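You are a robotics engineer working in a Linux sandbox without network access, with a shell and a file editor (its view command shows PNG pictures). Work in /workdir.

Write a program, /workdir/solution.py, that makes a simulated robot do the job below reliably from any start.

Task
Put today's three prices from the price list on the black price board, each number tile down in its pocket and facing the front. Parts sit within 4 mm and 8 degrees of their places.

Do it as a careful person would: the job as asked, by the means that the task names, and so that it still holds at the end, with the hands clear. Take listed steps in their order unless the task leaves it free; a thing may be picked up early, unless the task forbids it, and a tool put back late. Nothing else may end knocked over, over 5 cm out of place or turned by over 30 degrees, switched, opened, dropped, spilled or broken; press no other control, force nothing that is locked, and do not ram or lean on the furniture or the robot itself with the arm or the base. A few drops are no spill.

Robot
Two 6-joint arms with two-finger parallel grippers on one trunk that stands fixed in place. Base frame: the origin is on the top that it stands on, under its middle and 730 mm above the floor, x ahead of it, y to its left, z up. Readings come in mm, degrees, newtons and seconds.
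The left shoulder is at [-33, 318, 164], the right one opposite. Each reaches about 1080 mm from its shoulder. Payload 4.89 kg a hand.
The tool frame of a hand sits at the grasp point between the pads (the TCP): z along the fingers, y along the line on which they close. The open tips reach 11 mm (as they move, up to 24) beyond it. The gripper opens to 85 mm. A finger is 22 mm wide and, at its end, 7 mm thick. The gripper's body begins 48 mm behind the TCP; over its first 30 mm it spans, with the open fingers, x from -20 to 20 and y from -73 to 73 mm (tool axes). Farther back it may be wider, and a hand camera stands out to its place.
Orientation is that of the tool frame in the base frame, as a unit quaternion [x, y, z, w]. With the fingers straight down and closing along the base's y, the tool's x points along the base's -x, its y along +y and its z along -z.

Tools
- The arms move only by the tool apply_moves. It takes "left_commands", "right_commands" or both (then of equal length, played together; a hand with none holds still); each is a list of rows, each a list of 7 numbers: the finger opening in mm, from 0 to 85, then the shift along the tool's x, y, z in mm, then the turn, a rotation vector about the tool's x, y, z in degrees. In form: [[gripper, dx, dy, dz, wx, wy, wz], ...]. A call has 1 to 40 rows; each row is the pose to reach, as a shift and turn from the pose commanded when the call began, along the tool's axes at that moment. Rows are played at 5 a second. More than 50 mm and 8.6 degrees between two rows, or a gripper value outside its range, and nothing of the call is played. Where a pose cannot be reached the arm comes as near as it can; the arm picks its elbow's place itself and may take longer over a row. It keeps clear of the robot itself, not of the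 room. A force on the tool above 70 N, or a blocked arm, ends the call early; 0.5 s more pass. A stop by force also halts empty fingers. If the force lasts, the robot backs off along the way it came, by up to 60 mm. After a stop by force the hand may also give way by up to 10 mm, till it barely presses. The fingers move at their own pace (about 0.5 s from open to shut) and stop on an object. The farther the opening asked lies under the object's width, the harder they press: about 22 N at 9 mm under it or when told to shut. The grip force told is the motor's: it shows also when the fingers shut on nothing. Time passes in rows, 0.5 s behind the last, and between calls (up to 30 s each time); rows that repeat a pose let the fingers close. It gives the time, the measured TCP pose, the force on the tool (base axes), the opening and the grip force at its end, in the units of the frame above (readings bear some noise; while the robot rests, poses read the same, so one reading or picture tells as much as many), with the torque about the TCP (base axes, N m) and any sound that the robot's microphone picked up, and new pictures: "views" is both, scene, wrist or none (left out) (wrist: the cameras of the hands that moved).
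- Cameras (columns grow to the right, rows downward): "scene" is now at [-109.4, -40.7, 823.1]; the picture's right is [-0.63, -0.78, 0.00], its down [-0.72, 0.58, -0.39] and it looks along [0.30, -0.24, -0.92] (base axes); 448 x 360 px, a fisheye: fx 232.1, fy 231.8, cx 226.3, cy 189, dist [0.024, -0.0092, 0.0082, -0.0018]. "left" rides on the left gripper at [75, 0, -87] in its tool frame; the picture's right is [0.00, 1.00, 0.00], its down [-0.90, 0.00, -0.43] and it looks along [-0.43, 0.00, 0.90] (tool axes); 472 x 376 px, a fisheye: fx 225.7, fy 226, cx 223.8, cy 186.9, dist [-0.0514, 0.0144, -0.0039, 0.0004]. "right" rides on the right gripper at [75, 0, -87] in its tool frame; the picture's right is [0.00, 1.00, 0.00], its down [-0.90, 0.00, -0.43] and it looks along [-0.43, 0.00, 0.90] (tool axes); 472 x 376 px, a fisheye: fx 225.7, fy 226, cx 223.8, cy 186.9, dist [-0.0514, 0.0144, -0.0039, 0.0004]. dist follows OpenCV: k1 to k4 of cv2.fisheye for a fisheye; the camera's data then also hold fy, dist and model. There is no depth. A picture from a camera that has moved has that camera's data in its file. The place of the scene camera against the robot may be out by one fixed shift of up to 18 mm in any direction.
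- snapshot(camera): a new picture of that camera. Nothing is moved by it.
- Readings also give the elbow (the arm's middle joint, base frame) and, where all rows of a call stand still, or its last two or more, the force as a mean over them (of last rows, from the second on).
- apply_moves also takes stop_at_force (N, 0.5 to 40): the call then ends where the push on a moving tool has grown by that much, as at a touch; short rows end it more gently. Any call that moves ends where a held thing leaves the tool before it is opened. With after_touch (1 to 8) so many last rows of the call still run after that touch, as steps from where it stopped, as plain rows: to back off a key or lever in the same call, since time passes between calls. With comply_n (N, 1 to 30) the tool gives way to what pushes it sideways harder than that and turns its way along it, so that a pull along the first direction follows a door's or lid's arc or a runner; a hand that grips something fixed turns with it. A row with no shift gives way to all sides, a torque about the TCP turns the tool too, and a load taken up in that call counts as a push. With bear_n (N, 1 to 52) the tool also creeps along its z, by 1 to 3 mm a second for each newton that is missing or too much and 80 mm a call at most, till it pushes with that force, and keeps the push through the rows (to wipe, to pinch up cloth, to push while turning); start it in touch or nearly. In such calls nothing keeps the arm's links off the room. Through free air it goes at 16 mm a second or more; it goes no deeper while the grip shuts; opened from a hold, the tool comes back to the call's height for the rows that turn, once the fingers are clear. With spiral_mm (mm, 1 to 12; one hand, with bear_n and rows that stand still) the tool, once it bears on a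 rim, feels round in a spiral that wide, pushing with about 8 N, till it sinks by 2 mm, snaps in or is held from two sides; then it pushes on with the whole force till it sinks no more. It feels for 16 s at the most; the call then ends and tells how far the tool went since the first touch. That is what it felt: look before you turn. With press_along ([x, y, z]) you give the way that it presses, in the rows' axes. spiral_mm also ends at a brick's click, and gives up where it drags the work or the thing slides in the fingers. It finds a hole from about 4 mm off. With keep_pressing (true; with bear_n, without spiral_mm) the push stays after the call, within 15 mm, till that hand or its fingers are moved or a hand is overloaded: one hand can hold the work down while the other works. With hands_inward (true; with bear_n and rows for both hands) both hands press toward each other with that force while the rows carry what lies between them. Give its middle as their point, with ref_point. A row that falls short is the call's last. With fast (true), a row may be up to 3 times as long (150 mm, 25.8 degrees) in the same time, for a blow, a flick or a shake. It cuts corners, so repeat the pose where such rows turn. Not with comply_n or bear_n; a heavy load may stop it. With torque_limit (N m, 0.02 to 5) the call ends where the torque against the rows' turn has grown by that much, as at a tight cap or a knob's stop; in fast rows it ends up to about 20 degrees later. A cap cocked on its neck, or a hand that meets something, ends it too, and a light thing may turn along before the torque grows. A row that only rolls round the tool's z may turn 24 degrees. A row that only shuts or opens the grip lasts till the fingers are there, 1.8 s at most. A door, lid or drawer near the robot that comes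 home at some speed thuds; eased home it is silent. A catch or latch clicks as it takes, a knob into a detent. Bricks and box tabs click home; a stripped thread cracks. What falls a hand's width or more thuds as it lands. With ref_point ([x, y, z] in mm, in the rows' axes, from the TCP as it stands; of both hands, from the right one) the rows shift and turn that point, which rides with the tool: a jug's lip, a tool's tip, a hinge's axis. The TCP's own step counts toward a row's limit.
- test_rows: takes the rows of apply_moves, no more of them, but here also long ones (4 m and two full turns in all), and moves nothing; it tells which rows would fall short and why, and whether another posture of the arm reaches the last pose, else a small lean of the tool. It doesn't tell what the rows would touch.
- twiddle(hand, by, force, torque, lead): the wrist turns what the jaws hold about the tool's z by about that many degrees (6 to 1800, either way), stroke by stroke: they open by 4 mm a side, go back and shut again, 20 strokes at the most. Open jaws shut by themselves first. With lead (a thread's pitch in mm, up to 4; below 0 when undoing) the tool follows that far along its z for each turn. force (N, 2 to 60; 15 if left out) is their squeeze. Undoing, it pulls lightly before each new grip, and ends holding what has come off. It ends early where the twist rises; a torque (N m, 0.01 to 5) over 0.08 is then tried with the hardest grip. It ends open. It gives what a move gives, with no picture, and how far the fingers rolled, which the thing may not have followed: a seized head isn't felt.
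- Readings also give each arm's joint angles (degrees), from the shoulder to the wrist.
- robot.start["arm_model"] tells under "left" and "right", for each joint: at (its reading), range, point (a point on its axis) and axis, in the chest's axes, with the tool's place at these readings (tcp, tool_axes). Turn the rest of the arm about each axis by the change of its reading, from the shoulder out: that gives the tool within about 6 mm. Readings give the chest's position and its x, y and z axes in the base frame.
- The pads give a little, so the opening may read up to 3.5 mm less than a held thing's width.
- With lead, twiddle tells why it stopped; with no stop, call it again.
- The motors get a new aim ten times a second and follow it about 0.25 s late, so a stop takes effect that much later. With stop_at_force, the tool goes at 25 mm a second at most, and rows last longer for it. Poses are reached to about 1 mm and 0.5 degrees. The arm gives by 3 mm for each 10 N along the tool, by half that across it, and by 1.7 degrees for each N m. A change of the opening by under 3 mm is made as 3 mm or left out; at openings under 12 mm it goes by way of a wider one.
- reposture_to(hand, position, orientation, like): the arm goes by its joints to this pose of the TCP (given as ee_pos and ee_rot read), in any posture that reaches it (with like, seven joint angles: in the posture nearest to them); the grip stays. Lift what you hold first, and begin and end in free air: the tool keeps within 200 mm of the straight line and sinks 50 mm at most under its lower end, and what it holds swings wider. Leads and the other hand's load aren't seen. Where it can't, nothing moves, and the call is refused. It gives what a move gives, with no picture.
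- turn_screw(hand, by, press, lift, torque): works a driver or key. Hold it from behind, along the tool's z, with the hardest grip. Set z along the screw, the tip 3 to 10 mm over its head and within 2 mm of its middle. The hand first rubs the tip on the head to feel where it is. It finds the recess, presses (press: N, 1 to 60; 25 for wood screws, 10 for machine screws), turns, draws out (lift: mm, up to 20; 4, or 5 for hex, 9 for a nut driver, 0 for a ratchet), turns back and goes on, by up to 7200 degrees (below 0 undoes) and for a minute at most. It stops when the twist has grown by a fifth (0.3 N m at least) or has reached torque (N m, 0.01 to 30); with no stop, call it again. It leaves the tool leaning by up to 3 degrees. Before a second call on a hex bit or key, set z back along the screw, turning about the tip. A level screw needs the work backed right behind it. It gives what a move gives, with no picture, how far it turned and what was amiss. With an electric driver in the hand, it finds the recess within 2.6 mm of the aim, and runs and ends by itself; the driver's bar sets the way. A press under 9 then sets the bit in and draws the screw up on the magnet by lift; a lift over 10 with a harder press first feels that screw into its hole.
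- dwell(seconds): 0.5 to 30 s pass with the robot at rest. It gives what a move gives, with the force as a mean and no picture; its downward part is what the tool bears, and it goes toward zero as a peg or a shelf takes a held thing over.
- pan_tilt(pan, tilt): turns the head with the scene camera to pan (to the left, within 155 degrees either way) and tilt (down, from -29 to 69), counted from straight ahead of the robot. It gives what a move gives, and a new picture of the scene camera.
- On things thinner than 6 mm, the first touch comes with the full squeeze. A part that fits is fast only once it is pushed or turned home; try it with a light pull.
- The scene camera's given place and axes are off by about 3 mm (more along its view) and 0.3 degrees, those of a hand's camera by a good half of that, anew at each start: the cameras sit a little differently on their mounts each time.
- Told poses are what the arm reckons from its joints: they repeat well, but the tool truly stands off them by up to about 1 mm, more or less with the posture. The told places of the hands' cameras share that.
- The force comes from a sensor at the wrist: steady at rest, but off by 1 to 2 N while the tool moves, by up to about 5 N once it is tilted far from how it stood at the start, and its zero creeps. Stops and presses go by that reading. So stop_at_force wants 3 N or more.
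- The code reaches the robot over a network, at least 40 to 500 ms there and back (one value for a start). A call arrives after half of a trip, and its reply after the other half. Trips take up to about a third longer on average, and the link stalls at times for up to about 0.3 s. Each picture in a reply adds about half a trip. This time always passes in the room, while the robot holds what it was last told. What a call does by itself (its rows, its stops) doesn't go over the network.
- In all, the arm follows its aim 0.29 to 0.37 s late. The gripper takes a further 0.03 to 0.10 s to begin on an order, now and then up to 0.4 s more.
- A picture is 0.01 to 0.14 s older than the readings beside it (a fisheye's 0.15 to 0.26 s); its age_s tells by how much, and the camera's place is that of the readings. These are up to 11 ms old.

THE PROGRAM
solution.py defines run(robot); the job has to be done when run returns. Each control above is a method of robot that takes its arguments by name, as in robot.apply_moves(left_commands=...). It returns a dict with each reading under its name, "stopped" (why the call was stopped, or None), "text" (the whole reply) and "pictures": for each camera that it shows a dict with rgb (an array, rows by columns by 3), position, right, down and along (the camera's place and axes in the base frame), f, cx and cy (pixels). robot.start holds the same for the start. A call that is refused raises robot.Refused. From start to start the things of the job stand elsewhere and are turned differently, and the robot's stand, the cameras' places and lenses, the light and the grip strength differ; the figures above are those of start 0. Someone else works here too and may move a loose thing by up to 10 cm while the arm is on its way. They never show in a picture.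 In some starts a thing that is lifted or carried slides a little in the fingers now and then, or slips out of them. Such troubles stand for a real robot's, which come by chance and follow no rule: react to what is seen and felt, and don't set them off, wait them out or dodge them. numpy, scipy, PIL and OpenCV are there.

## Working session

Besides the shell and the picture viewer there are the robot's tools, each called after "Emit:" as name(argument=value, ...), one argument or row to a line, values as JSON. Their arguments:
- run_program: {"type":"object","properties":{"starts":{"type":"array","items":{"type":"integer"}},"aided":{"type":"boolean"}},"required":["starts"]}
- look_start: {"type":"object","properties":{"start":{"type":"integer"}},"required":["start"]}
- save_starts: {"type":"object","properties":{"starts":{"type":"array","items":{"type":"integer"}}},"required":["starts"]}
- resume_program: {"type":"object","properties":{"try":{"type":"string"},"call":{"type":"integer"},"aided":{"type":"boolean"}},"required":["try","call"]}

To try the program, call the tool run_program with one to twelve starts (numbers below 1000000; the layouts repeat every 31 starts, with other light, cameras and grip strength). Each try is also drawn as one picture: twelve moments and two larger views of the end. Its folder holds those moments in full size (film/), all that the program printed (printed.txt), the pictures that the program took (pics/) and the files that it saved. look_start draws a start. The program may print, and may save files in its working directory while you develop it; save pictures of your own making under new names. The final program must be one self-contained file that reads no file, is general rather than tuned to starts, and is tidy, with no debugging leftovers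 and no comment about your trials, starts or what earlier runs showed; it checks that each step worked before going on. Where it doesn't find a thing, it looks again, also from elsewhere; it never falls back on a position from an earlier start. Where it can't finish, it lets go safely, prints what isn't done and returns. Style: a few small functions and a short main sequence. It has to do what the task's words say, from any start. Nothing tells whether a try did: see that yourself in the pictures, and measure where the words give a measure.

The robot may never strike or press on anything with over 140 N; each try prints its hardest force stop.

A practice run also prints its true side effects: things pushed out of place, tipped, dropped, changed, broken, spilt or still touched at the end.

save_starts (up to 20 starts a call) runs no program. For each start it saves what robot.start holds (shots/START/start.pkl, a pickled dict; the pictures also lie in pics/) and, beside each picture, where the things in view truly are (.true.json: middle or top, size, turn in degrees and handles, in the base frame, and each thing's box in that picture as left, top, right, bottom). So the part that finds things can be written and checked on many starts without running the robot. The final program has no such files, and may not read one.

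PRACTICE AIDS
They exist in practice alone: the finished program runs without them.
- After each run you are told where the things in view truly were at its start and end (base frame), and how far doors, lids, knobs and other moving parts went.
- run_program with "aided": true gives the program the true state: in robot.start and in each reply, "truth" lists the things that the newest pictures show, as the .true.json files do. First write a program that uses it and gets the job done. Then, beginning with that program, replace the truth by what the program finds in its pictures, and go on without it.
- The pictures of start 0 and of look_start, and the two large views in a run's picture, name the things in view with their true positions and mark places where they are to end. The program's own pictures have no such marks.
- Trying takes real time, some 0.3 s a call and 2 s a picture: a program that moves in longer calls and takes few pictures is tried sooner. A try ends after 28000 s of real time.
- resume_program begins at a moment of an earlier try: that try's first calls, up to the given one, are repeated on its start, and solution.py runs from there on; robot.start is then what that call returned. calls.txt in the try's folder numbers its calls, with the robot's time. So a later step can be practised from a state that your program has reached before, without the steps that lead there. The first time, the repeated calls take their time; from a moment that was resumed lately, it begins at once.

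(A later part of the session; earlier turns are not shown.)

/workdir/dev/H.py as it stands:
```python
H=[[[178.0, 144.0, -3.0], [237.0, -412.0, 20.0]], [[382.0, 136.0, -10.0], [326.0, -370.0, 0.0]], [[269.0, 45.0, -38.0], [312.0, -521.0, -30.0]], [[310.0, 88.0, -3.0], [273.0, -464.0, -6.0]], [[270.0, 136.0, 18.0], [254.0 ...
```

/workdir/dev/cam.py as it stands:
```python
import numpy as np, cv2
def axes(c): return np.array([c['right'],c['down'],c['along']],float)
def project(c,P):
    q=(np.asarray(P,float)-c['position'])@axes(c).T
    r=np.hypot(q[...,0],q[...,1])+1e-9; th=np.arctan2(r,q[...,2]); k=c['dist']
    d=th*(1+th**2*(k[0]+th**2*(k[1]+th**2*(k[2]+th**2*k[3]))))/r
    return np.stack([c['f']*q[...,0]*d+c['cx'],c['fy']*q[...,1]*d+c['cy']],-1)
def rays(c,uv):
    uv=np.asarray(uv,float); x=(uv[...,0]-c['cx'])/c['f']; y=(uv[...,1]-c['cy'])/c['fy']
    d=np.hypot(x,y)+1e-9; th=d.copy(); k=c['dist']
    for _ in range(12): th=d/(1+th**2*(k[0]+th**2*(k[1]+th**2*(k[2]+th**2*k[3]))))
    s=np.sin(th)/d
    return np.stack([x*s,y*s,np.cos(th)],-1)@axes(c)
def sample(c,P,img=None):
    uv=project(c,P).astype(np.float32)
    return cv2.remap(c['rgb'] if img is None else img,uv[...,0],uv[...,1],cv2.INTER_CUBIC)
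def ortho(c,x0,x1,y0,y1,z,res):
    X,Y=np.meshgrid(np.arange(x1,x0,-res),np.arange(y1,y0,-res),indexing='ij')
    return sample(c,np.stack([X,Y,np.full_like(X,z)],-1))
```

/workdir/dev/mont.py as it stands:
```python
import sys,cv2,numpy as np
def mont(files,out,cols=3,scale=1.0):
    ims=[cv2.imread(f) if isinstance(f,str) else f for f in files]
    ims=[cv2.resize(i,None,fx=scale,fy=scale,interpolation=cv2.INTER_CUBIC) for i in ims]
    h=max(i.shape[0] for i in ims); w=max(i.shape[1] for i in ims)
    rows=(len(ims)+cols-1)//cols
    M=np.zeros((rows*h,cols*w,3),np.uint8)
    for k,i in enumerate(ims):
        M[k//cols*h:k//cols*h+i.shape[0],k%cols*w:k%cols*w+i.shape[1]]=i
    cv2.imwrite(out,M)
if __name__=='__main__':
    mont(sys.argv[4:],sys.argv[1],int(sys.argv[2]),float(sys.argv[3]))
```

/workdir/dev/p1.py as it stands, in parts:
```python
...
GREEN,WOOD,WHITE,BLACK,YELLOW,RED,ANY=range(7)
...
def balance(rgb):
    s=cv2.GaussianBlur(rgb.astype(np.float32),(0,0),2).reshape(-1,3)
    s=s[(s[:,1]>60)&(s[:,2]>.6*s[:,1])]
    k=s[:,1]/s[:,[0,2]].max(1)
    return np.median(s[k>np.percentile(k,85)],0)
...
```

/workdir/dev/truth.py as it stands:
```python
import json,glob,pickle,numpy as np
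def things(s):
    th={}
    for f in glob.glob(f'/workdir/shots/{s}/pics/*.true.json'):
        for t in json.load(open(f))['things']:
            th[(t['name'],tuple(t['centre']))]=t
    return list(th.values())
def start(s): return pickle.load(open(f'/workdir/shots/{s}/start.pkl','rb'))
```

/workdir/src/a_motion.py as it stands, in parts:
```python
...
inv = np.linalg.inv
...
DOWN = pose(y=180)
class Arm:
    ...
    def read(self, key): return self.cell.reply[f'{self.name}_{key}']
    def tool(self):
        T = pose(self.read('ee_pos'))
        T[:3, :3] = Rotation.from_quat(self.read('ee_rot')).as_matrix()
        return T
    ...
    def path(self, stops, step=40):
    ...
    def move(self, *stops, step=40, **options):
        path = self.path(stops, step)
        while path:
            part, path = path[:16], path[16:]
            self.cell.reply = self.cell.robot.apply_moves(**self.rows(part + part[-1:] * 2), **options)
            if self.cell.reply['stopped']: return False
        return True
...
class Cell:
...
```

```bash
cd /workdir; cat > dev/p2.py <<'E'
from p1 import *
PAL=np.array([[0,140,0],[30,90,170],[255,255,255],[0,0,0],[0,230,230],[0,0,255],[128,128,128]],np.uint8)
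def feats(c):
    ref=balance(c['rgb']); f=np.log((cv2.GaussianBlur(c['rgb'].astype(np.float32),(0,0),.6)+1.)/ref)
    return f[...,0]-f[...,1],f[...,2]-f[...,1],f[...,1]
def classify(c):
    a,b,l=feats(c)
    return np.select([(a>.65),(l<-.6)&(a-b<.3),(b<-.5)&(a<.4),a-b>.3,(a+b*.7>.11)|(l>.3)],[RED,BLACK,YELLOW,WOOD,WHITE],GREEN)
if __name__=='__main__':
    ims=[]
    L=pickle.load(open('runs/009_start0/log.pkl','rb')); L2=pickle.load(open('runs/007_start0/log.pkl','rb'))
    P=[L[k][2]['pictures'][L[k][1]] for k in (3,7,4)]+[L2[0][2]['pictures']['left']]
    for s,k in ((11,0),(8,0),(4,2),(2,1)):
        t,cn,r=pickle.load(open(f'runs/011_start{s}/log.pkl','rb'))[k]; P.append(r['pictures'][cn])
    mont([PAL[classify(c)] for c in P],'view/a.png',4,1.0)
    # scatter
    S=[]
    for c in P[:4]:
        a,b,l=feats(c); m=np.zeros(a.shape,bool); m[:230,60:400]=True
        for y,lo,hi in ((b,-.8,.4),):
            h=np.histogram2d(-y[m],a[m],(300,400),((-hi,-lo),(-.2,1.2)))[0]; S.append(cv2.applyColorMap(np.clip(np.log1p(h)*70,0,255).astype(np.uint8),cv2.COLORMAP_INFERNO))
    for c in P[:4]:
        a,b,l=feats(c)
        h=np.histogram2d(-l[m],a[m],(300,400),((-1,2),(-.2,1.2)))[0]; S.append(cv2.applyColorMap(np.clip(np.log1p(h)*70,0,255).astype(np.uint8),cv2.COLORMAP_INFERNO))
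    mont(S,'view/b.png',4,1.0)
E
python3 dev/p2.py
```

```text
(no output)
```

View /workdir/view/a.png

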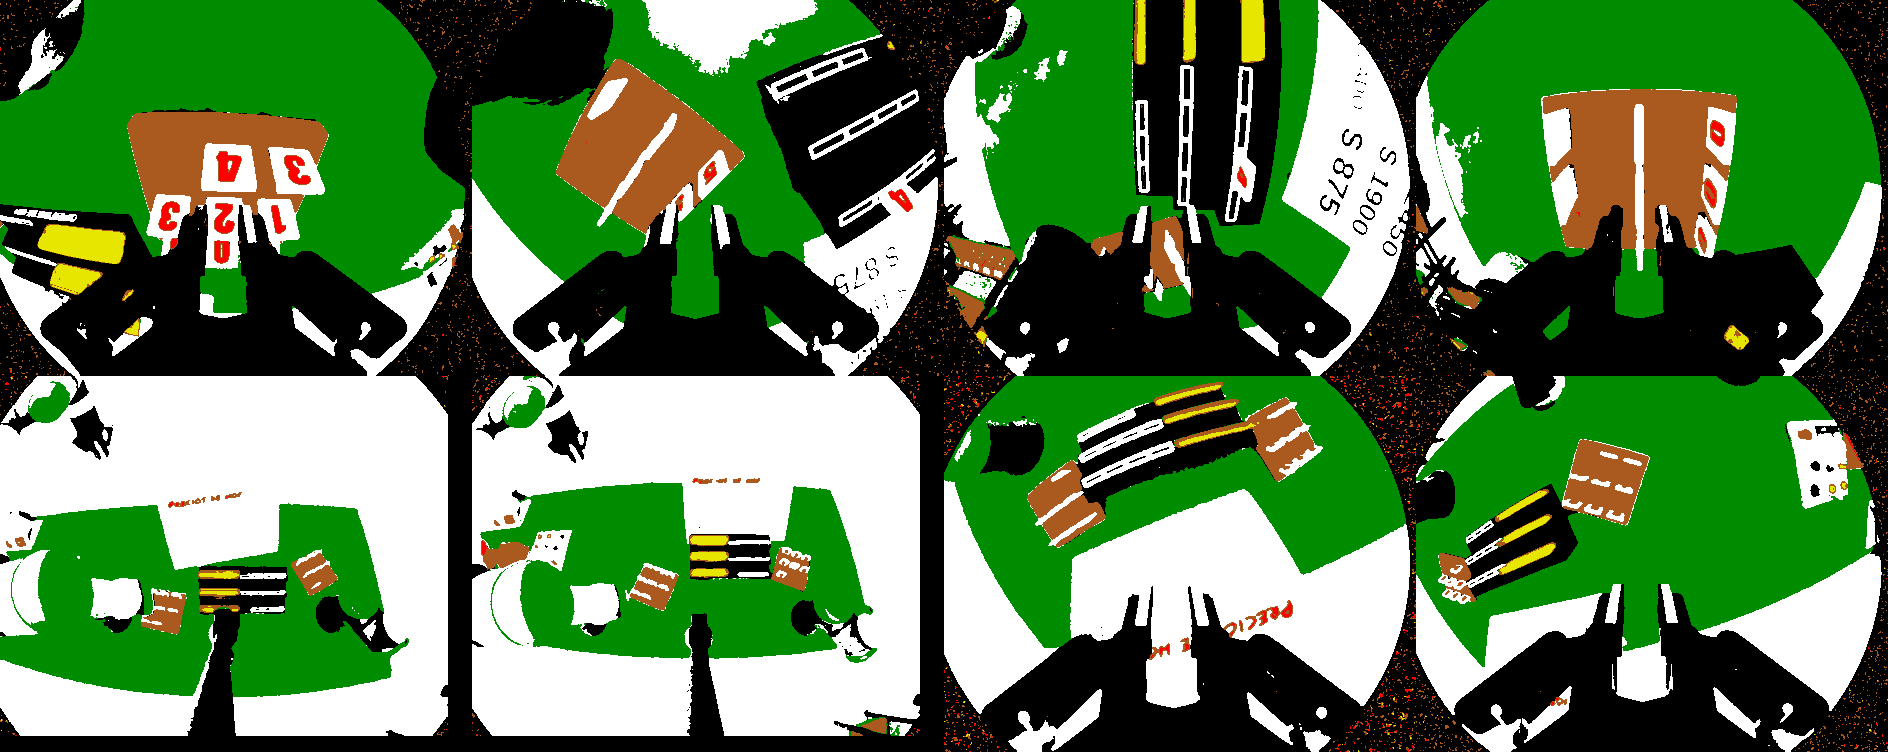

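View /workdir/view/b.png

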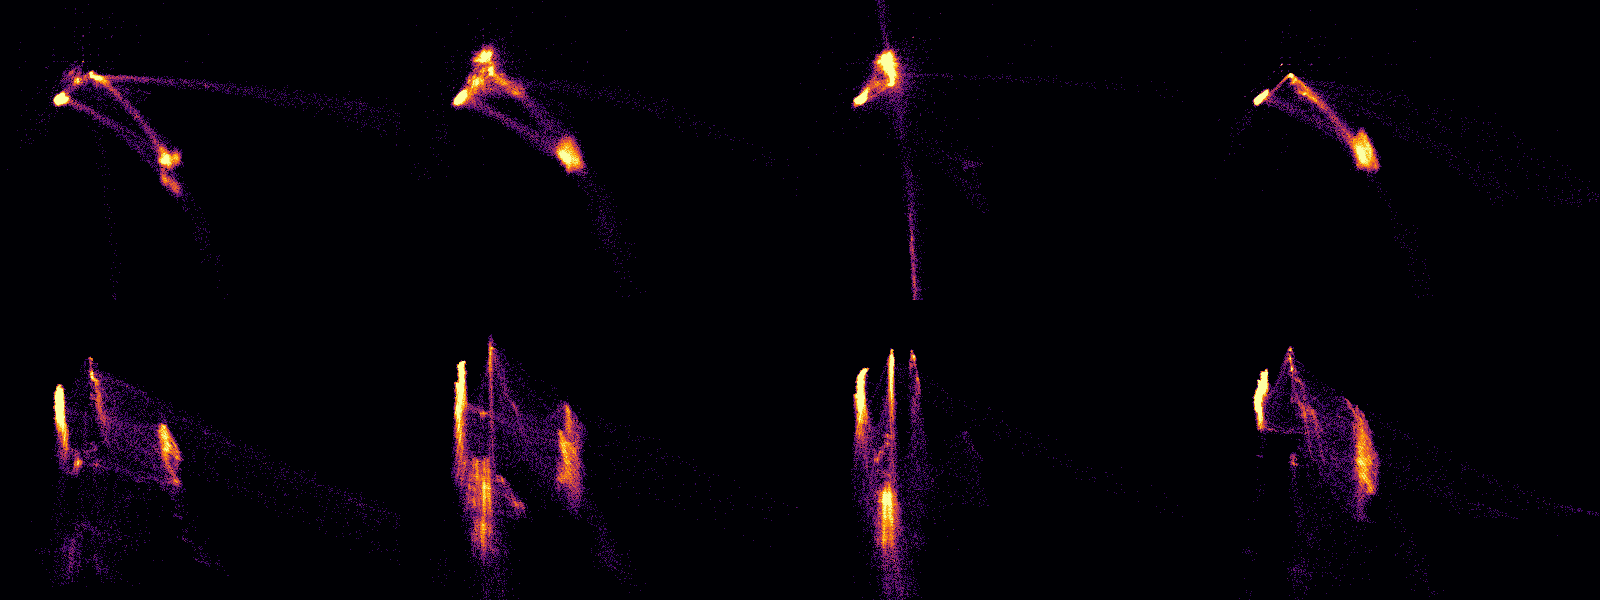

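```bash
cd /workdir; cat > src/geo.py <<'E'
import itertools
import pickle

import cv2
import numpy as np
from numpy.linalg import inv, norm
from scipy.spatial.transform import Rotation

# Lengths are in mm and angles in degrees. Poses are 4 x 4 matrices.
# A thing's x points to its back, its y to its left and its z up.

GREEN, WOOD, WHITE, BLACK, YELLOW, ANY = range(6)
UP = np.array([0., 0., 1.])


class Unfinished(Exception):
    """The job cannot be carried on."""


def pose(at=(0, 0, 0), **turns):
    """A shift, followed by turns about the named axes."""
    T = np.eye(4)
    T[:3, 3] = at
    for axis, angle in turns.items():
        T[:3, :3] = T[:3, :3] @ Rotation.from_euler(axis, angle, degrees=True).as_matrix()
    return T


def poses(vectors):
    """Poses from rows of a shift and a rotation vector."""
    vectors = np.array(vectors, float)
    T = np.tile(np.eye(4), (len(vectors), 1, 1))
    T[:, :3, 3] = vectors[:, :3]
    T[:, :3, :3] = Rotation.from_rotvec(vectors[:, 3:], degrees=True).as_matrix()
    return T


def vector(T):
    return np.r_[T[:3, 3], Rotation.from_matrix(T[:3, :3]).as_rotvec(degrees=True)]


def apply(T, points):
    return points @ T[..., :3, :3].swapaxes(-1, -2) + T[..., None, :3, 3]


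def grid(*axes):
    return np.stack(np.meshgrid(*axes, indexing='ij'), -1).reshape(-1, len(axes))


def box(centre, size, paint, **turns):
    return pose(centre, **turns), np.array(size) / 2, paint


def cast(boxes, eye, rays):
    """How far each ray goes till it meets a box or the table, and the paint there."""
    depth = eye[2] / np.maximum(-rays[:, 2], 1e-3)
    paint = np.full(len(rays), GREEN)
    for T, half, colour in boxes:
        to = T[:3, 3] - eye
        near = np.flatnonzero(rays @ to > np.sqrt(max(to @ to - half @ half, 0)))
        along = rays[near] @ T[:3, :3] + 1e-9
        middle, spread = to @ T[:3, :3] / along, half / abs(along)
        enter, leave = (middle - spread).max(1), (middle + spread).min(1)
        hit = (0 < enter) & (enter < leave) & (enter < depth[near])
        depth[near[hit]], paint[near[hit]] = enter[hit], colour
    return depth, paint


def distance(boxes, points):
    """Distance of each point from the nearest box."""
    least = np.full(points.shape[:-1], np.inf)
    for T, half, _ in boxes:
        out = abs((points - T[:3, 3]) @ T[:3, :3]) - half
        least = np.minimum(least, norm(np.maximum(out, 0), axis=-1) + np.minimum(out.max(-1), 0))
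    return least

E
cat > src/things.py <<'E'

TILE = np.array([5., 32., 50.])
POCKET_DEPTH = 12
POCKETS = {(row, k): pose((50 * row, 40 * k, 33 + 36 * row))
           for row, count in enumerate((3, 4, 4)) for k in range(count)}
SLOTS = {(row, k): pose((55 * row, 45 * k, 32)) for row in (-1, 0, 1) for k in (-1, 0, 1)}
BOARD = [part for row in range(3) for part in (
    box((12.5 + 50 * row, 129, 10 + 18 * row), (50, 310, 20 + 36 * row), BLACK),
    box((50 * row, 213.5, 38 + 36 * row), (5, 135, 36), YELLOW))]
BOARD += [part for T in POCKETS.values() for part in (
    box(T[:3, 3] - 13 * UP, (13, 39.5, .2), WHITE), box(T[:3, 3] - 13 * UP, (7.5, 34, .3), BLACK))]
HOLDER = [box((0, 0, 9), (150, 144, 18), WOOD)]
CARD = [box((-29, 0, 132), (3, 420, 297), WHITE, y=27)]


class Thing:
    """Boxes at a pose, with places for tiles and the digits known to stand there."""

    def __init__(self, parts, places=None, T=None):
        self.parts, self.places, self.T, self.digits = parts, places, T, {}

    def place(self, key):
        return self.T @ self.places[key]

    def boxes(self, without=None):
        tiles = [(self.places[key], TILE / 2, WHITE) for key in self.digits if key != without]
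        return [(self.T @ T, half, paint) for T, half, paint in self.parts + tiles]

E
cat > src/view.py <<'E'

class View:
    """A fisheye picture whose pixels are sorted into paints."""

    def __init__(self, picture, on_hand=True):
        self.camera, self.on_hand = picture, on_hand
        self.eye = np.array(picture['position'], float)
        self.axes = np.array([picture[key] for key in ('right', 'down', 'along')], float)
        self.rgb = picture['rgb'].astype(np.float32) + 1
        smooth = cv2.GaussianBlur(self.rgb, (0, 0), 2).reshape(-1, 3)
        smooth = smooth[(smooth[:, 1] > 50) & (smooth[:, 2] > .6 * smooth[:, 1])]
        greenness = smooth[:, 1] / smooth[:, ::2].max(1)
        self.rgb /= np.median(smooth[greenness >= np.percentile(greenness, 90)], 0)
        r, light, b = np.log(cv2.GaussianBlur(self.rgb, (0, 0), .6)).transpose(2, 0, 1)
        r, b = r - light, b - light
        paint = np.select([(b < -.4) & (r < .3), (b < -.07) & (r > .15) & (r < .6), r > .4,
                           (r + .7 * b < .11) & (light > -.9), light < -.45],
                          [YELLOW, WOOD, WHITE, GREEN, BLACK], WHITE)
        self.paints = cv2.GaussianBlur(np.eye(ANY + 1, dtype=np.float32)[paint], (0, 0), .8)

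    def project(self, points):
        """Columns and rows of the points, and whether they are in the picture, clear of the hand."""
        c = self.camera
        x, y, z = np.moveaxis((points - self.eye) @ self.axes.T, -1, 0)
        radius = np.hypot(x, y) + 1e-9
        angle = np.arctan2(radius, z)
        scale = angle * np.polyval([*c['dist'][::-1], 1], angle ** 2) / radius
        u, v = c['f'] * x * scale + c['cx'], c['fy'] * y * scale + c['cy']
        rows, columns = c['rgb'].shape[:2]
        seen = (angle < 1.02) & (u > 0) & (u < columns - 1) & (v > 0) & (v < rows - 1)
        if self.on_hand:
            seen &= v - c['cy'] < np.clip(.7 * abs(u - c['cx']) - 25, 12, 50)
        return u * seen, v * seen, seen

    def shows(self, points, paint, unseen=0.):
        """How much the picture shows that paint at each point."""
        u, v, seen = self.project(points)
        return np.where(seen, self.paints[np.rint(v).astype(int), np.rint(u).astype(int), paint], unseen)

    def colours(self, points):
        u, v, _ = self.project(points)
        return cv2.remap(self.rgb, u.astype(np.float32), v.astype(np.float32), cv2.INTER_LINEAR)

    def expects(self, boxes, points):
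        """What should be seen in the direction of each point: its place and its paint."""
        rays = (points - self.eye) / norm(points - self.eye, axis=1, keepdims=True)
        depth, paint = cast(boxes, self.eye, rays)
        return self.eye + rays * depth[:, None], paint


def climb(score, T, spread, rounds=14):
    """Improves a pose by ever smaller random nudges."""
    random = np.random.default_rng(0)
    for k in range(rounds):
        options = T @ poses(np.r_[np.zeros((1, 6)), random.normal(size=(50, 6)) * spread * .75 ** k])
        T = options[np.argmax(score(options))]
    return T


def likeness(view, thing, others, count):
    """A function that tells, from 0 to 1, how well poses of the thing agree with the view."""
    random = np.random.default_rng(0)
    boxes = thing.boxes()
    aims = np.concatenate([apply(T, random.uniform(-1, 1, (count // len(boxes), 3)) * (half + 2 + half.max() / 6))
                           for T, half, _ in boxes])
    points, paint = view.expects(boxes + others, aims)
    keep = view.project(points)[2] & (paint != ANY) & (distance(others, points) > .1)
    points, paint = apply(inv(thing.T), points[keep]), paint[keep]
    weight = np.bincount(paint, minlength=1)[paint] ** -.5
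    return lambda options: view.shows(apply(options, points), paint, .3) @ weight / max(weight.sum(), 1)


def fit(view, thing, others, spread=4):
    """Moves the thing's model onto what the view shows; gives the likeness."""
    for size in (spread, spread / 3):
        score = likeness(view, thing, others, 4000)
        thing.T = climb(score, thing.T, size * np.array([1, 1, 0, 0, 0, .6]), 9)
    return score(thing.T[None])[0]


def search(view, thing, others, spots):
    """Tries the thing on all spots, facing the robot more or less, and fits it on the best."""
    score = likeness(view, thing, [], 250)
    spots = spots[distance(others, spots) > 30]
    options = poses([(*spot, 0, 0, turn) for spot in spots for turn in range(-50, 51, 10)])
    thing.T = options[np.argmax(np.concatenate([score(part) for part in np.array_split(options, 30)]))]
    return fit(view, thing, others, 8)

E
cat > dev/lib.py <<'E'
import sys,pickle,time,glob,os
sys.path.insert(0,'/workdir/dev')
for f in ('geo','things','view'): exec(compile(open(f'/workdir/src/{f}.py').read(),f,'exec'))
from H import H
from mont import mont
PAL=np.array([[0,140,0],[30,90,170],[255,255,255],[0,0,0],[0,230,230],[128,128,128]],np.uint8)
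def raw(view,P):
    c=view.camera; import cam
    return cam.project(c,P)
def draw(view,boxes,scale=2,col=(255,0,255),im=None):
    if im is None: im=cv2.resize(view.camera['rgb'][...,::-1].copy(),None,fx=scale,fy=scale,interpolation=cv2.INTER_CUBIC)
    for T,h,p in boxes:
        for ax in range(3):
            for s1 in (-1,1):
                for s2 in (-1,1):
                    P=np.zeros((9,3)); P[:,ax]=np.linspace(-1,1,9); P[:,(ax+1)%3]=s1; P[:,(ax+2)%3]=s2
                    P=apply(T,P*h)
                    q,_=view.expects(boxes,P); vis=norm(q-view.eye,axis=1)>norm(P-view.eye,axis=1)-1.5
                    uv=(raw(view,P)+.5)*scale-.5
                    for k in range(8):
                        if vis[k] and vis[k+1]: cv2.line(im,tuple(int(x) for x in (uv[k]*16)),tuple(int(x) for x in (uv[k+1]*16)),col,1,cv2.LINE_AA,4)
    return im
def xyz(T): return np.r_[T[:2,3],np.degrees(np.arctan2(T[1,0],T[0,0]))].round(1)
E
cat > dev/p3.py <<'E'
from lib import *
import truth
ims=[]
SP=grid(np.arange(0,680,15.),np.arange(-690,450,15.),[10.])*[1,1,0]
for s in range(12):
    t0=time.time()
    L=pickle.load(open(f'runs/011_start{s}/log.pkl','rb')); v=View(L[0][2]['pictures']['scene'],False)
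    others=[]; out=[]
    for parts,places in ((BOARD,POCKETS),(HOLDER,SLOTS),(HOLDER,SLOTS),(CARD,None)):
        th=Thing(parts,places,pose((300,-130,0)))
        if parts is HOLDER: th.digits=dict.fromkeys(SLOTS)
        sc=search(v,th,others,SP); others+=th.boxes(); out.append((xyz(th.T),round(float(sc),2)))
    li=[t for t in truth.things(s) if t['name']=='price list'][0]
    hs=sorted(out[1:3],key=lambda o:-o[0][1])
    print(s,*out[0],'|',*[f'{(o[0]-h).round()} {o[1]}' for o,h in zip(hs,H[s])],'|',(out[3][0]-[*li['centre'][:2],li['yaw']+90]).round(),out[3][1],round(time.time()-t0,1))
    ims.append(draw(v,others)[120:560,200:800])
mont(ims,'view/a.png',3,1.0)
E
python3 dev/p3.py
```

```text
0 [ 2.269e+02 -2.389e+02 -1.000e-01] 0.66 | [-12.  10.   0.] 0.74 [-7.  9.  1.] 0.71 | [-11.  11.   1.] 0.79 3.0
1 [ 2.318e+02 -2.467e+02 -2.000e-01] 0.64 | [-6.  5.  1.] 0.77 [-8.  1.  1.] 0.72 | [-6.  2.  0.] 0.8 2.8
2 [ 2.273e+02 -3.422e+02 -2.000e-01] 0.63 | [-10.   5.   1.] 0.74 [-9.  9.  1.] 0.65 | [-8.  6. -1.] 0.79 2.6
3 [ 249.9 -351.9    1.5] 0.63 | [ 9. -2.  0.] 0.76 [11. -2.  0.] 0.61 | [-416. -398.   70.] 0.64 2.5
4 [ 127.3 -243.9   -0.4] 0.62 | [-9.  1.  0.] 0.78 [-13.   6.   0.] 0.7 | [-446. -517.   28.] 0.51 2.5
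5 [ 252.3 -345.2    1. ] 0.65 | [13.  5.  1.] 0.77 [14.  7.  2.] 0.63 | [ 97. 117.  76.] 0.67 2.6
6 [ 237. -343.    1.] 0.64 | [-0.  6. -0.] 0.76 [2. 5. 0.] 0.62 | [-2. 10. -0.] 0.8 2.6
7 [ 2.407e+02 -2.423e+02  1.000e-01] 0.63 | [ 3.  8. -1.] 0.78 [ 2. 12.  1.] 0.69 | [-258. -415.   63.] 0.5 2.5
8 [ 2.265e+02 -2.467e+02 -1.000e-01] 0.63 | [-12.  -1.   1.] 0.73 [-11.   6.   1.] 0.71 | [-384. -517.   56.] 0.53 2.8
9 [ 2.349e+02 -2.422e+02 -1.000e-01] 0.65 | [-6.  4.  1.] 0.75 [-7.  9.  1.] 0.71 | [-476. -621.   62.] 0.52 2.6
10 [ 253.4 -356.1    1.6] 0.64 | [12. -6.  0.] 0.75 [15. -4. -0.] 0.67 | [ 84. 113.  71.] 0.69 2.6
11 [  95.2 -185.7    0.3] 0.64 | [ 5. 12.  0.] 0.62 [10. 13.  1.] 0.72 | [-354. -688.   20.] 0.51 2.7
```

View /workdir/view/a.png

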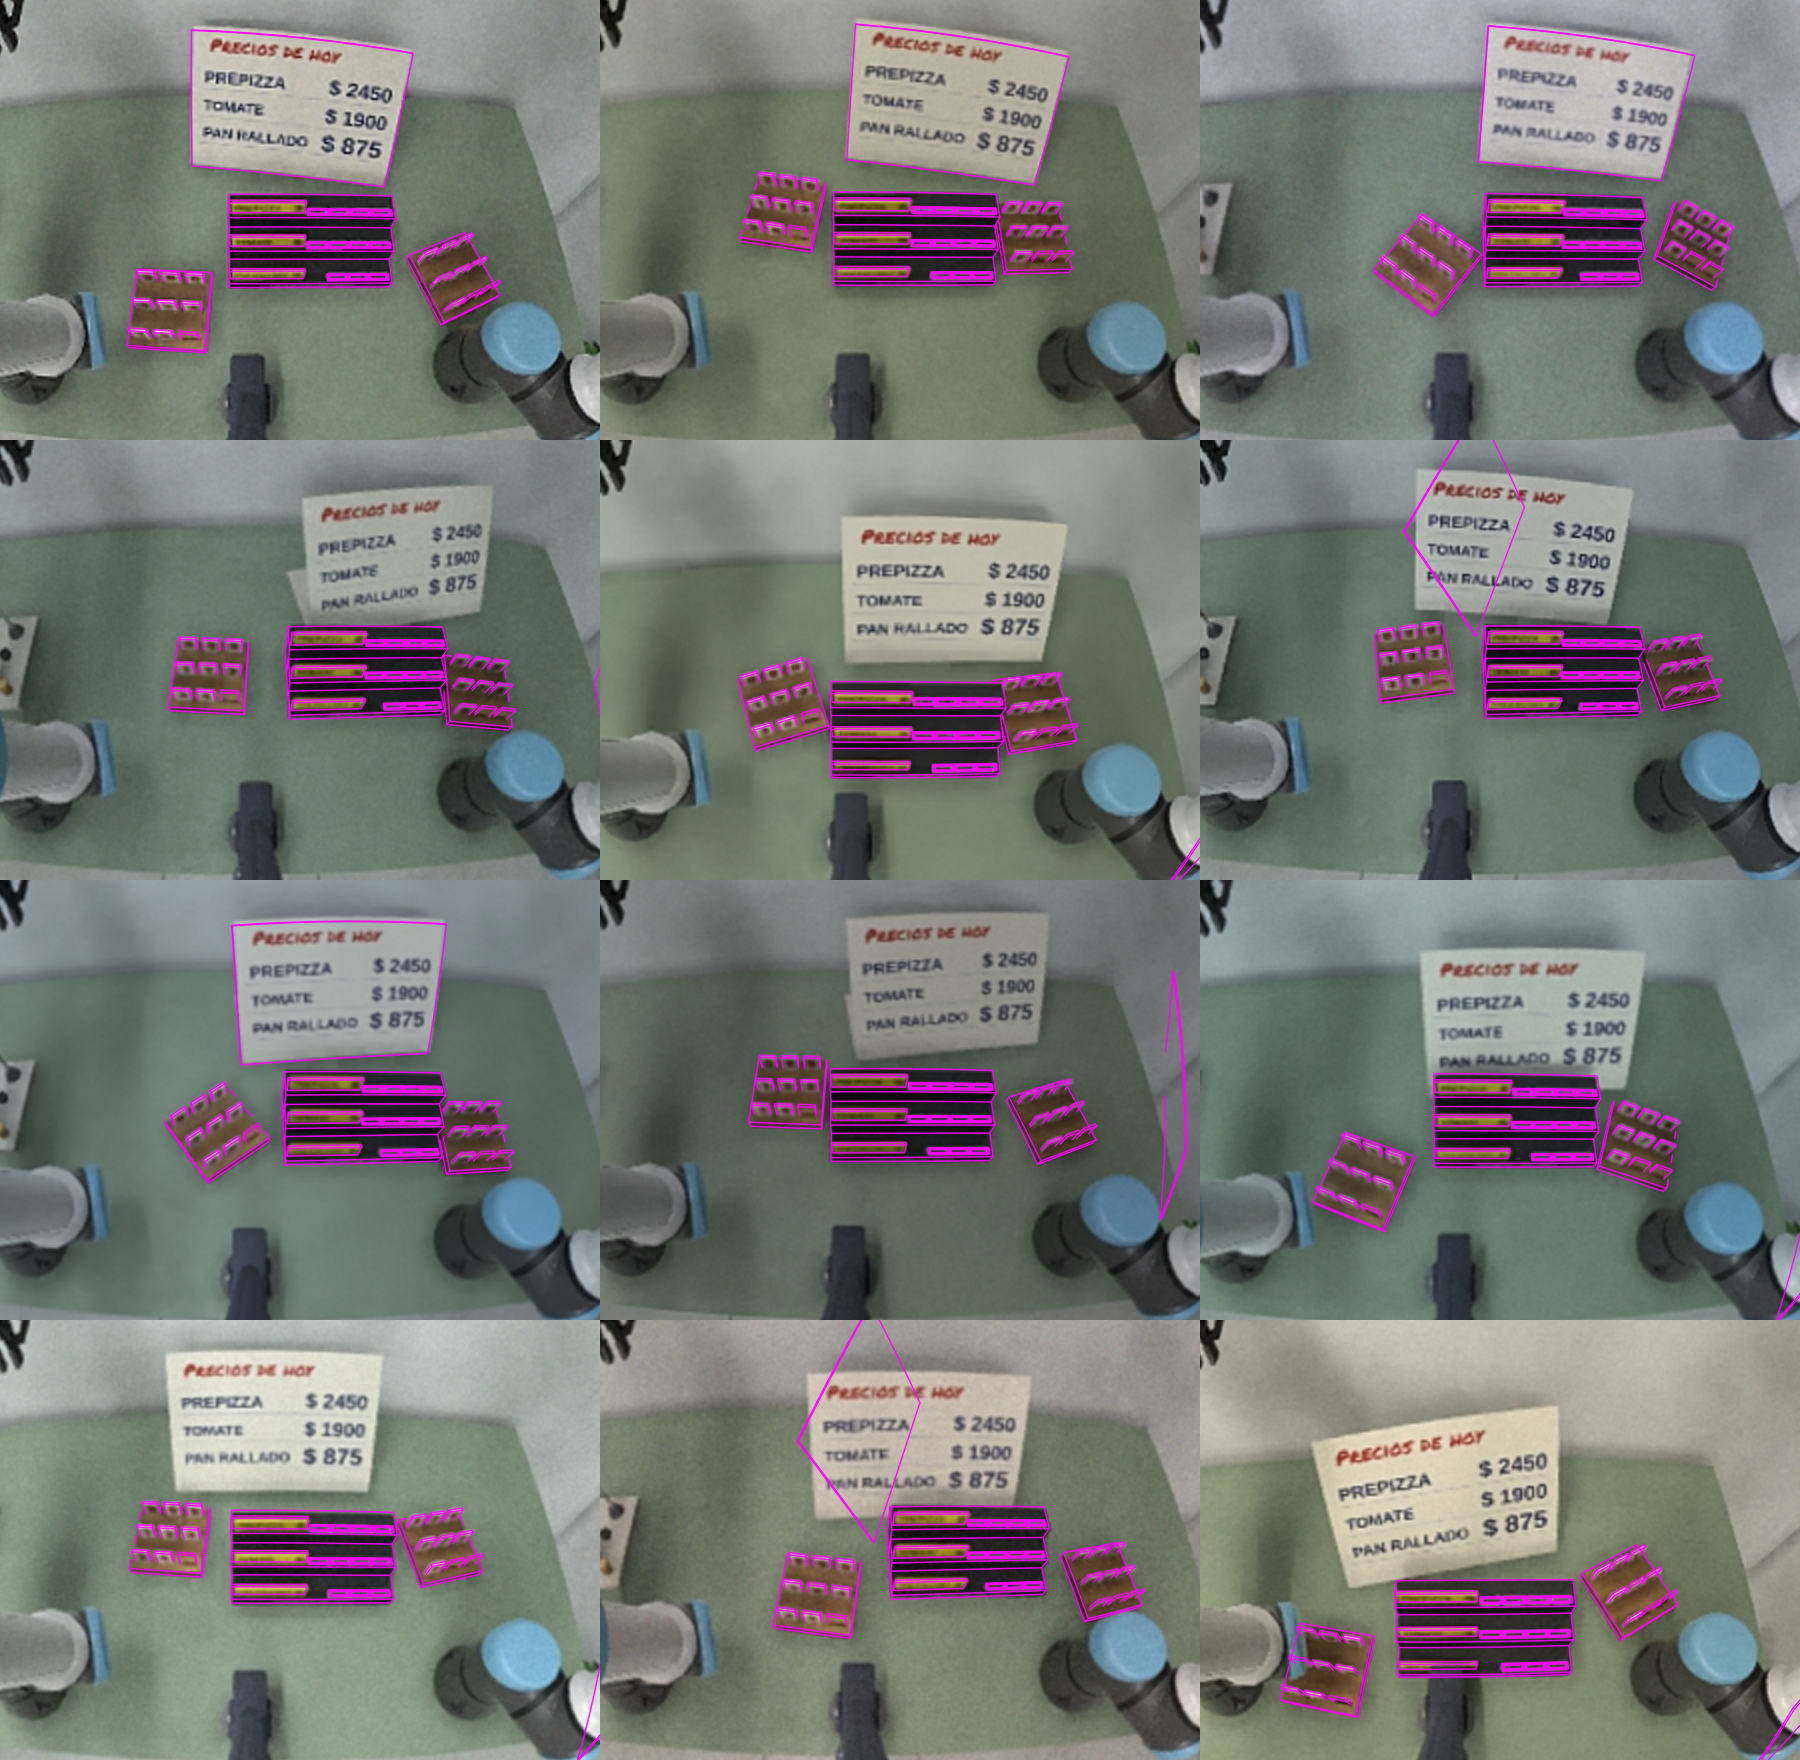

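```bash
cd /workdir; python3 - <<'E'
import re
s=open('src/geo.py').read()
s=s.replace("GREEN, WOOD, WHITE, BLACK, YELLOW, ANY = range(6)","GREEN, WOOD, WHITE, BLACK, YELLOW, PRINT = range(6)")
open('src/geo.py','w').write(s)
s=open('src/things.py').read()
s=s.replace("CARD = [box((-29, 0, 132), (3, 420, 297), WHITE, y=27)]","CARD = [box((0, 0, 134), (3, 420, 300), WHITE, y=27), box((-7, 0, 120), (4, 380, 150), PRINT, y=27)]")
open('src/things.py','w').write(s)
s=open('src/view.py').read()
s=s.replace("""        self.paints = cv2.GaussianBlur(np.eye(ANY + 1, dtype=np.float32)[paint], (0, 0), .8)
""","""        paints = np.eye(PRINT + 1, dtype=np.float32)[paint]
        ink = (b > .16) & (r > 0) & (cv2.dilate(light, np.ones((5, 5))) > np.maximum(light + .3, .1))
        paints[..., PRINT] = cv2.dilate(ink.astype(np.uint8), np.ones((9, 9)))
        self.paints = cv2.GaussianBlur(paints, (0, 0), .8)
""")
s=s.replace("keep = view.project(points)[2] & (paint != ANY) & (distance(others, points) > .1)","keep = view.project(points)[2] & (distance(others, points) > .1) & (distance(boxes, points) < 70)")
open('src/view.py','w').write(s)
s=open('dev/p3.py').read()
s=s.replace("(out[3][0]-[*li","(out[3][0]+[29,0,0]-[*li").replace("print(s,*out[0],","print(s,out[0][0].tolist(),out[0][1],").replace("ims.append(draw(v,others)[120:560,200:800])","ims.append((v.paints[...,PRINT]*255).astype(np.uint8)[...,None].repeat(3,2))").replace("3,1.0","6,.5")
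open('dev/p3.py','w').write(s)
E
python3 dev/p3.py
cat > dev/p4.py <<'E'
from lib import *
L=pickle.load(open('runs/004_start0/log.pkl','rb'))
ims=[]
for t,cn,r in L:
    v=View(r['pictures'][cn]); th=Thing(BOARD,POCKETS,pose((238.4,-246.7,0)))
    vis=v.project(apply(th.T,np.array([T[:3,3] for T in POCKETS.values()])))[2].sum()
    if vis<2: continue
    sc=fit(v,th,[]); print(v.eye.round(),vis,xyz(th.T).tolist(),round(sc,2))
    ims.append(draw(v,th.boxes(),2)[:520])
mont(ims[:6],'view/b.png',2,1.0)
E
python3 dev/p4.py
```

```text
0 [226.9, -238.9, -0.1] 0.66 | [-12.  10.   0.] 0.74 [-7.  9.  1.] 0.71 | [-12.  16.   0.] 0.9 3.0
1 [231.8, -246.7, -0.2] 0.64 | [-6.  5.  1.] 0.77 [-8.  1.  1.] 0.72 | [-3.  6. -1.] 0.88 2.8
2 [227.3, -342.2, -0.2] 0.63 | [-10.   5.   1.] 0.74 [-9.  9.  1.] 0.65 | [-8. 10. -0.] 0.89 2.4
3 [249.9, -351.9, 1.5] 0.64 | [ 9. -2.  0.] 0.76 [11. -2.  0.] 0.61 | [  83. -161.   43.] 0.77 2.7
4 [127.3, -243.9, -0.4] 0.62 | [-9.  1.  0.] 0.78 [-13.   6.   0.] 0.7 | [-10.  -0.   0.] 0.87 2.5
5 [252.3, -345.2, 1.0] 0.65 | [13.  5.  1.] 0.77 [14.  7.  2.] 0.63 | [16.  6. -0.] 0.89 2.6
6 [237.0, -343.0, 1.0] 0.64 | [-0.  6. -0.] 0.76 [2. 5. 0.] 0.62 | [ 2.  2. -0.] 0.87 2.6
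7 [240.7, -242.3, 0.1] 0.63 | [ 3.  8. -1.] 0.78 [ 2. 12.  1.] 0.69 | [ 2.  8. -1.] 0.88 2.5
8 [226.5, -246.6, -0.1] 0.63 | [-12.  -1.   1.] 0.73 [-11.   6.   1.] 0.71 | [ 7. -0. -4.] 0.85 2.5
9 [234.9, -242.2, -0.1] 0.65 | [-6.  4.  1.] 0.75 [-7.  9.  1.] 0.71 | [-6.  7. -0.] 0.88 2.3
10 [253.4, -356.1, 1.6] 0.64 | [12. -6.  0.] 0.75 [15. -4. -0.] 0.67 | [ 29. -16.   5.] 0.84 2.3
11 [95.2, -185.7, 0.3] 0.64 | [ 5. 12.  0.] 0.62 [10. 13.  1.] 0.72 | [8. 8. 1.] 0.88 2.3
[ 225. -171.  387.] 11 [237.0, -249.1, 0.0] 0.79
[ 226. -170.  287.] 8 [236.9, -249.2, 0.1] 0.84
[ 164. -169.  237.] 11 [237.2, -248.9, -0.1] 0.84
[ 139. -101.  178.] 9 [237.1, -248.1, -0.2] 0.81
[ 222. -121.  287.] 9 [237.7, -248.8, 0.1] 0.85
[ 331. -115.  307.] 9 [236.4, -246.3, -0.1] 0.83
[ 329. -116.  267.] 8 [236.0, -246.0, -0.3] 0.85
[105. 143. 237.] 3 [236.9, -247.6, 0.9] 0.79
```

View /workdir/view/b.png

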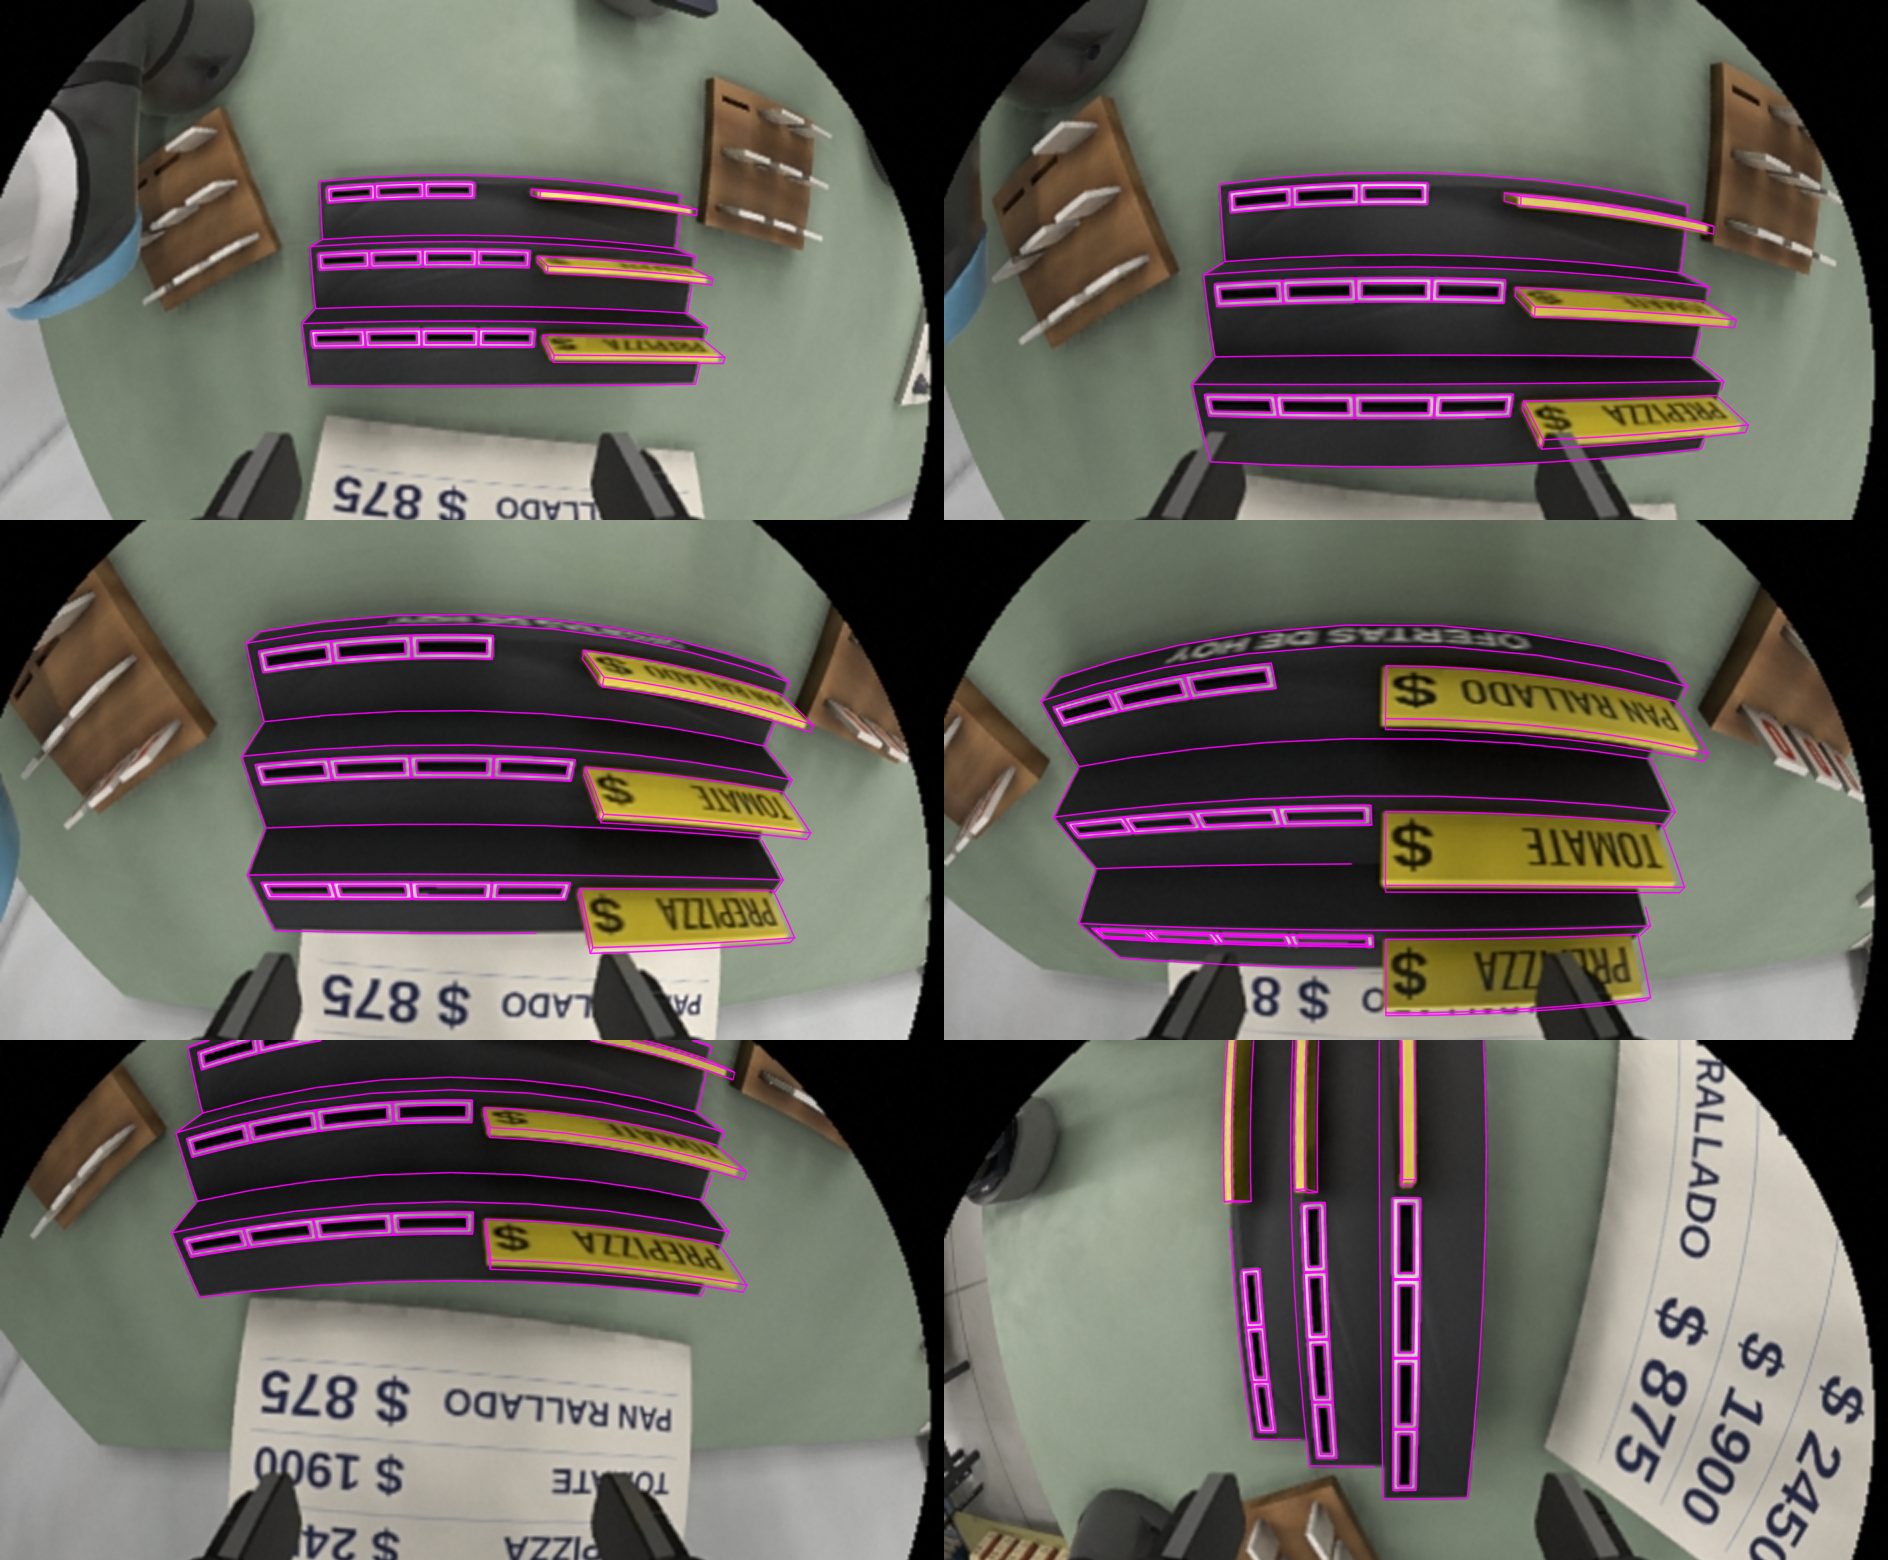

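```bash
cd /workdir; cat src/a_motion.py > solution.py; cat >> solution.py <<'E'
def run(robot):
    c=Cell(robot); log=[]; L,R=c.left,c.right
    L.grip=0; L.move(pose((300,-50,400))@DOWN)
    R.grip=85; R.move(pose((350,-500,450))@DOWN)
    R.move(pose((300,-270,400),z=90,y=-70)@DOWN)
    print(R.read('ee_pos'),c.reply['stopped'])
    for g,yaw in ((0,0),(0,-90),(44,-90),(85,-90),(18,90)):
        L.grip=g; L.move(pose((300,-50,400),z=yaw)@DOWN); robot.dwell(seconds=1)
        log.append((g,L.tool(),robot.snapshot(camera='right')['pictures']['right']))
    pickle.dump(log,open('log.pkl','wb'))
E
```

```text
(no output)
```

Emit:
run_program(
  starts=[1],
  aided=true,
)

```text
start 1: the program ran to its end; ended at 38 s after 20 calls; force stops 0; side effects: none; picture: runs/012_start1/film.png
truly, at the start (base frame, mm): number two tile middle [382.0, 136.0, 32.0], turned -100.0 degrees; number four tile middle [327.0, 146.0, 32.0], turned -100.0 degrees; number five tile middle [381.0, -326.0, 32.0], turned -90.0 degrees; number zero tile middle [443.0, 171.0, 32.0], turned -100.0 degrees; number one tile middle [389.0, 181.0, 32.0], turned -100.0 degrees; number nine tile middle [271.0, -325.0, 32.0], turned -90.0 degrees; number zero tile middle [436.0, 127.0, 32.0], turned -100.0 degrees; number zero tile middle [428.0, 83.0, 32.0], turned -100.0 degrees; number eight tile middle [325.0, -415.0, 32.0], turned -90.0 degrees; number seven tile middle [326.0, -370.0, 32.0], turned -90.0 degrees; number five tile middle [381.0, -371.0, 32.0], turned -90.0 degrees; number six tile middle [380.0, -416.0, 32.0], turned -90.0 degrees; price list middle [586.0, -209.0, 133.0], turned -98.0 degrees; number three tile middle [374.0, 92.0, 32.0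], turned -100.0 degrees; number six tile middle [326.0, -325.0, 32.0], turned -90.0 degrees; tile holder middle [326.0, -370.0, 9.0], turned -90.0 degrees
truly, at the end (base frame, mm): number two tile middle [382.0, 136.0, 32.0], turned -100.0 degrees; number four tile middle [327.0, 146.0, 32.0], turned -100.0 degrees; number five tile middle [381.0, -326.0, 32.0], turned -90.0 degrees; number zero tile middle [443.0, 171.0, 32.0], turned -100.0 degrees; number one tile middle [389.0, 181.0, 32.0], turned -100.0 degrees; number nine tile middle [271.0, -325.0, 32.0], turned -90.0 degrees; number zero tile middle [436.0, 127.0, 32.0], turned -100.0 degrees; number zero tile middle [428.0, 83.0, 32.0], turned -100.0 degrees; number eight tile middle [325.0, -415.0, 32.0], turned -90.0 degrees; number seven tile middle [326.0, -370.0, 32.0], turned -90.0 degrees; number five tile middle [381.0, -371.0, 32.0], turned -90.0 degrees; number six tile middle [326.0, -325.0, 32.0], turned -90.0 degrees; number three tile middle [374.0, 92.0, 32.0], turned -100.0 degrees; number six tile middle [380.0, -416.0, 32.0], turned -90.0 degrees; tile holder middle [326.0, -370.0, 9.0], turned -90.0 degrees; price list middle [586.0, -209.0, 133.0], turned -98.0 degrees
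[299.4, -270.2, 399.9] None
```

```bash
cd /workdir; cat > dev/p5.py <<'E'
from lib import *
def hand(opening):
    tip=24-13*(opening/85)**2.7; g=opening/2
    parts=[box((0,0,-72),(42,148,48),0),box((0,0,-170),(92,92,150),0),box((70,0,-100),(50,46,44),0)]
    for side in (-1,1):
        parts+=[box((0,side*(g+3.5),tip-10),(22,7,20),0),box((0,side*(g+7),tip-29),(22,14,18),0),
                box((0,side*(g+17),tip-46),(38,34,18),0),box((0,side*(g/2+30),-40),(38,50,18),0)]
    return parts
ims=[]
for g,T,p in pickle.load(open('runs/012_start1/log.pkl','rb')):
    v=View(p); v.expects=lambda b,P:(P,0)
    im=draw(v,[(T@B,h,c) for B,h,c in hand(g)],4,im=cv2.resize((np.clip((p['rgb'][...,::-1]/255.)**.6,0,1)*255).astype(np.uint8),None,fx=4,fy=4,interpolation=cv2.INTER_CUBIC))
    u,w,_=v.project(T[:3,3][None]); print(v.eye,u,w)
    ims.append(im[250:1150,600:1200])
mont(ims,'view/b.png',3,1.0)
E
python3 dev/p5.py
```

```text
[ 299.9 -378.4  359.5] [223.21446013] [194.0811067]
[ 299.9 -378.4  359.5] [223.80616505] [194.01643301]
[ 299.9 -378.4  359.5] [223.32953408] [193.59178989]
[ 299.9 -378.4  359.5] [223.73824699] [193.57225287]
[ 299.9 -378.4  359.5] [223.48717921] [194.22525203]
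```

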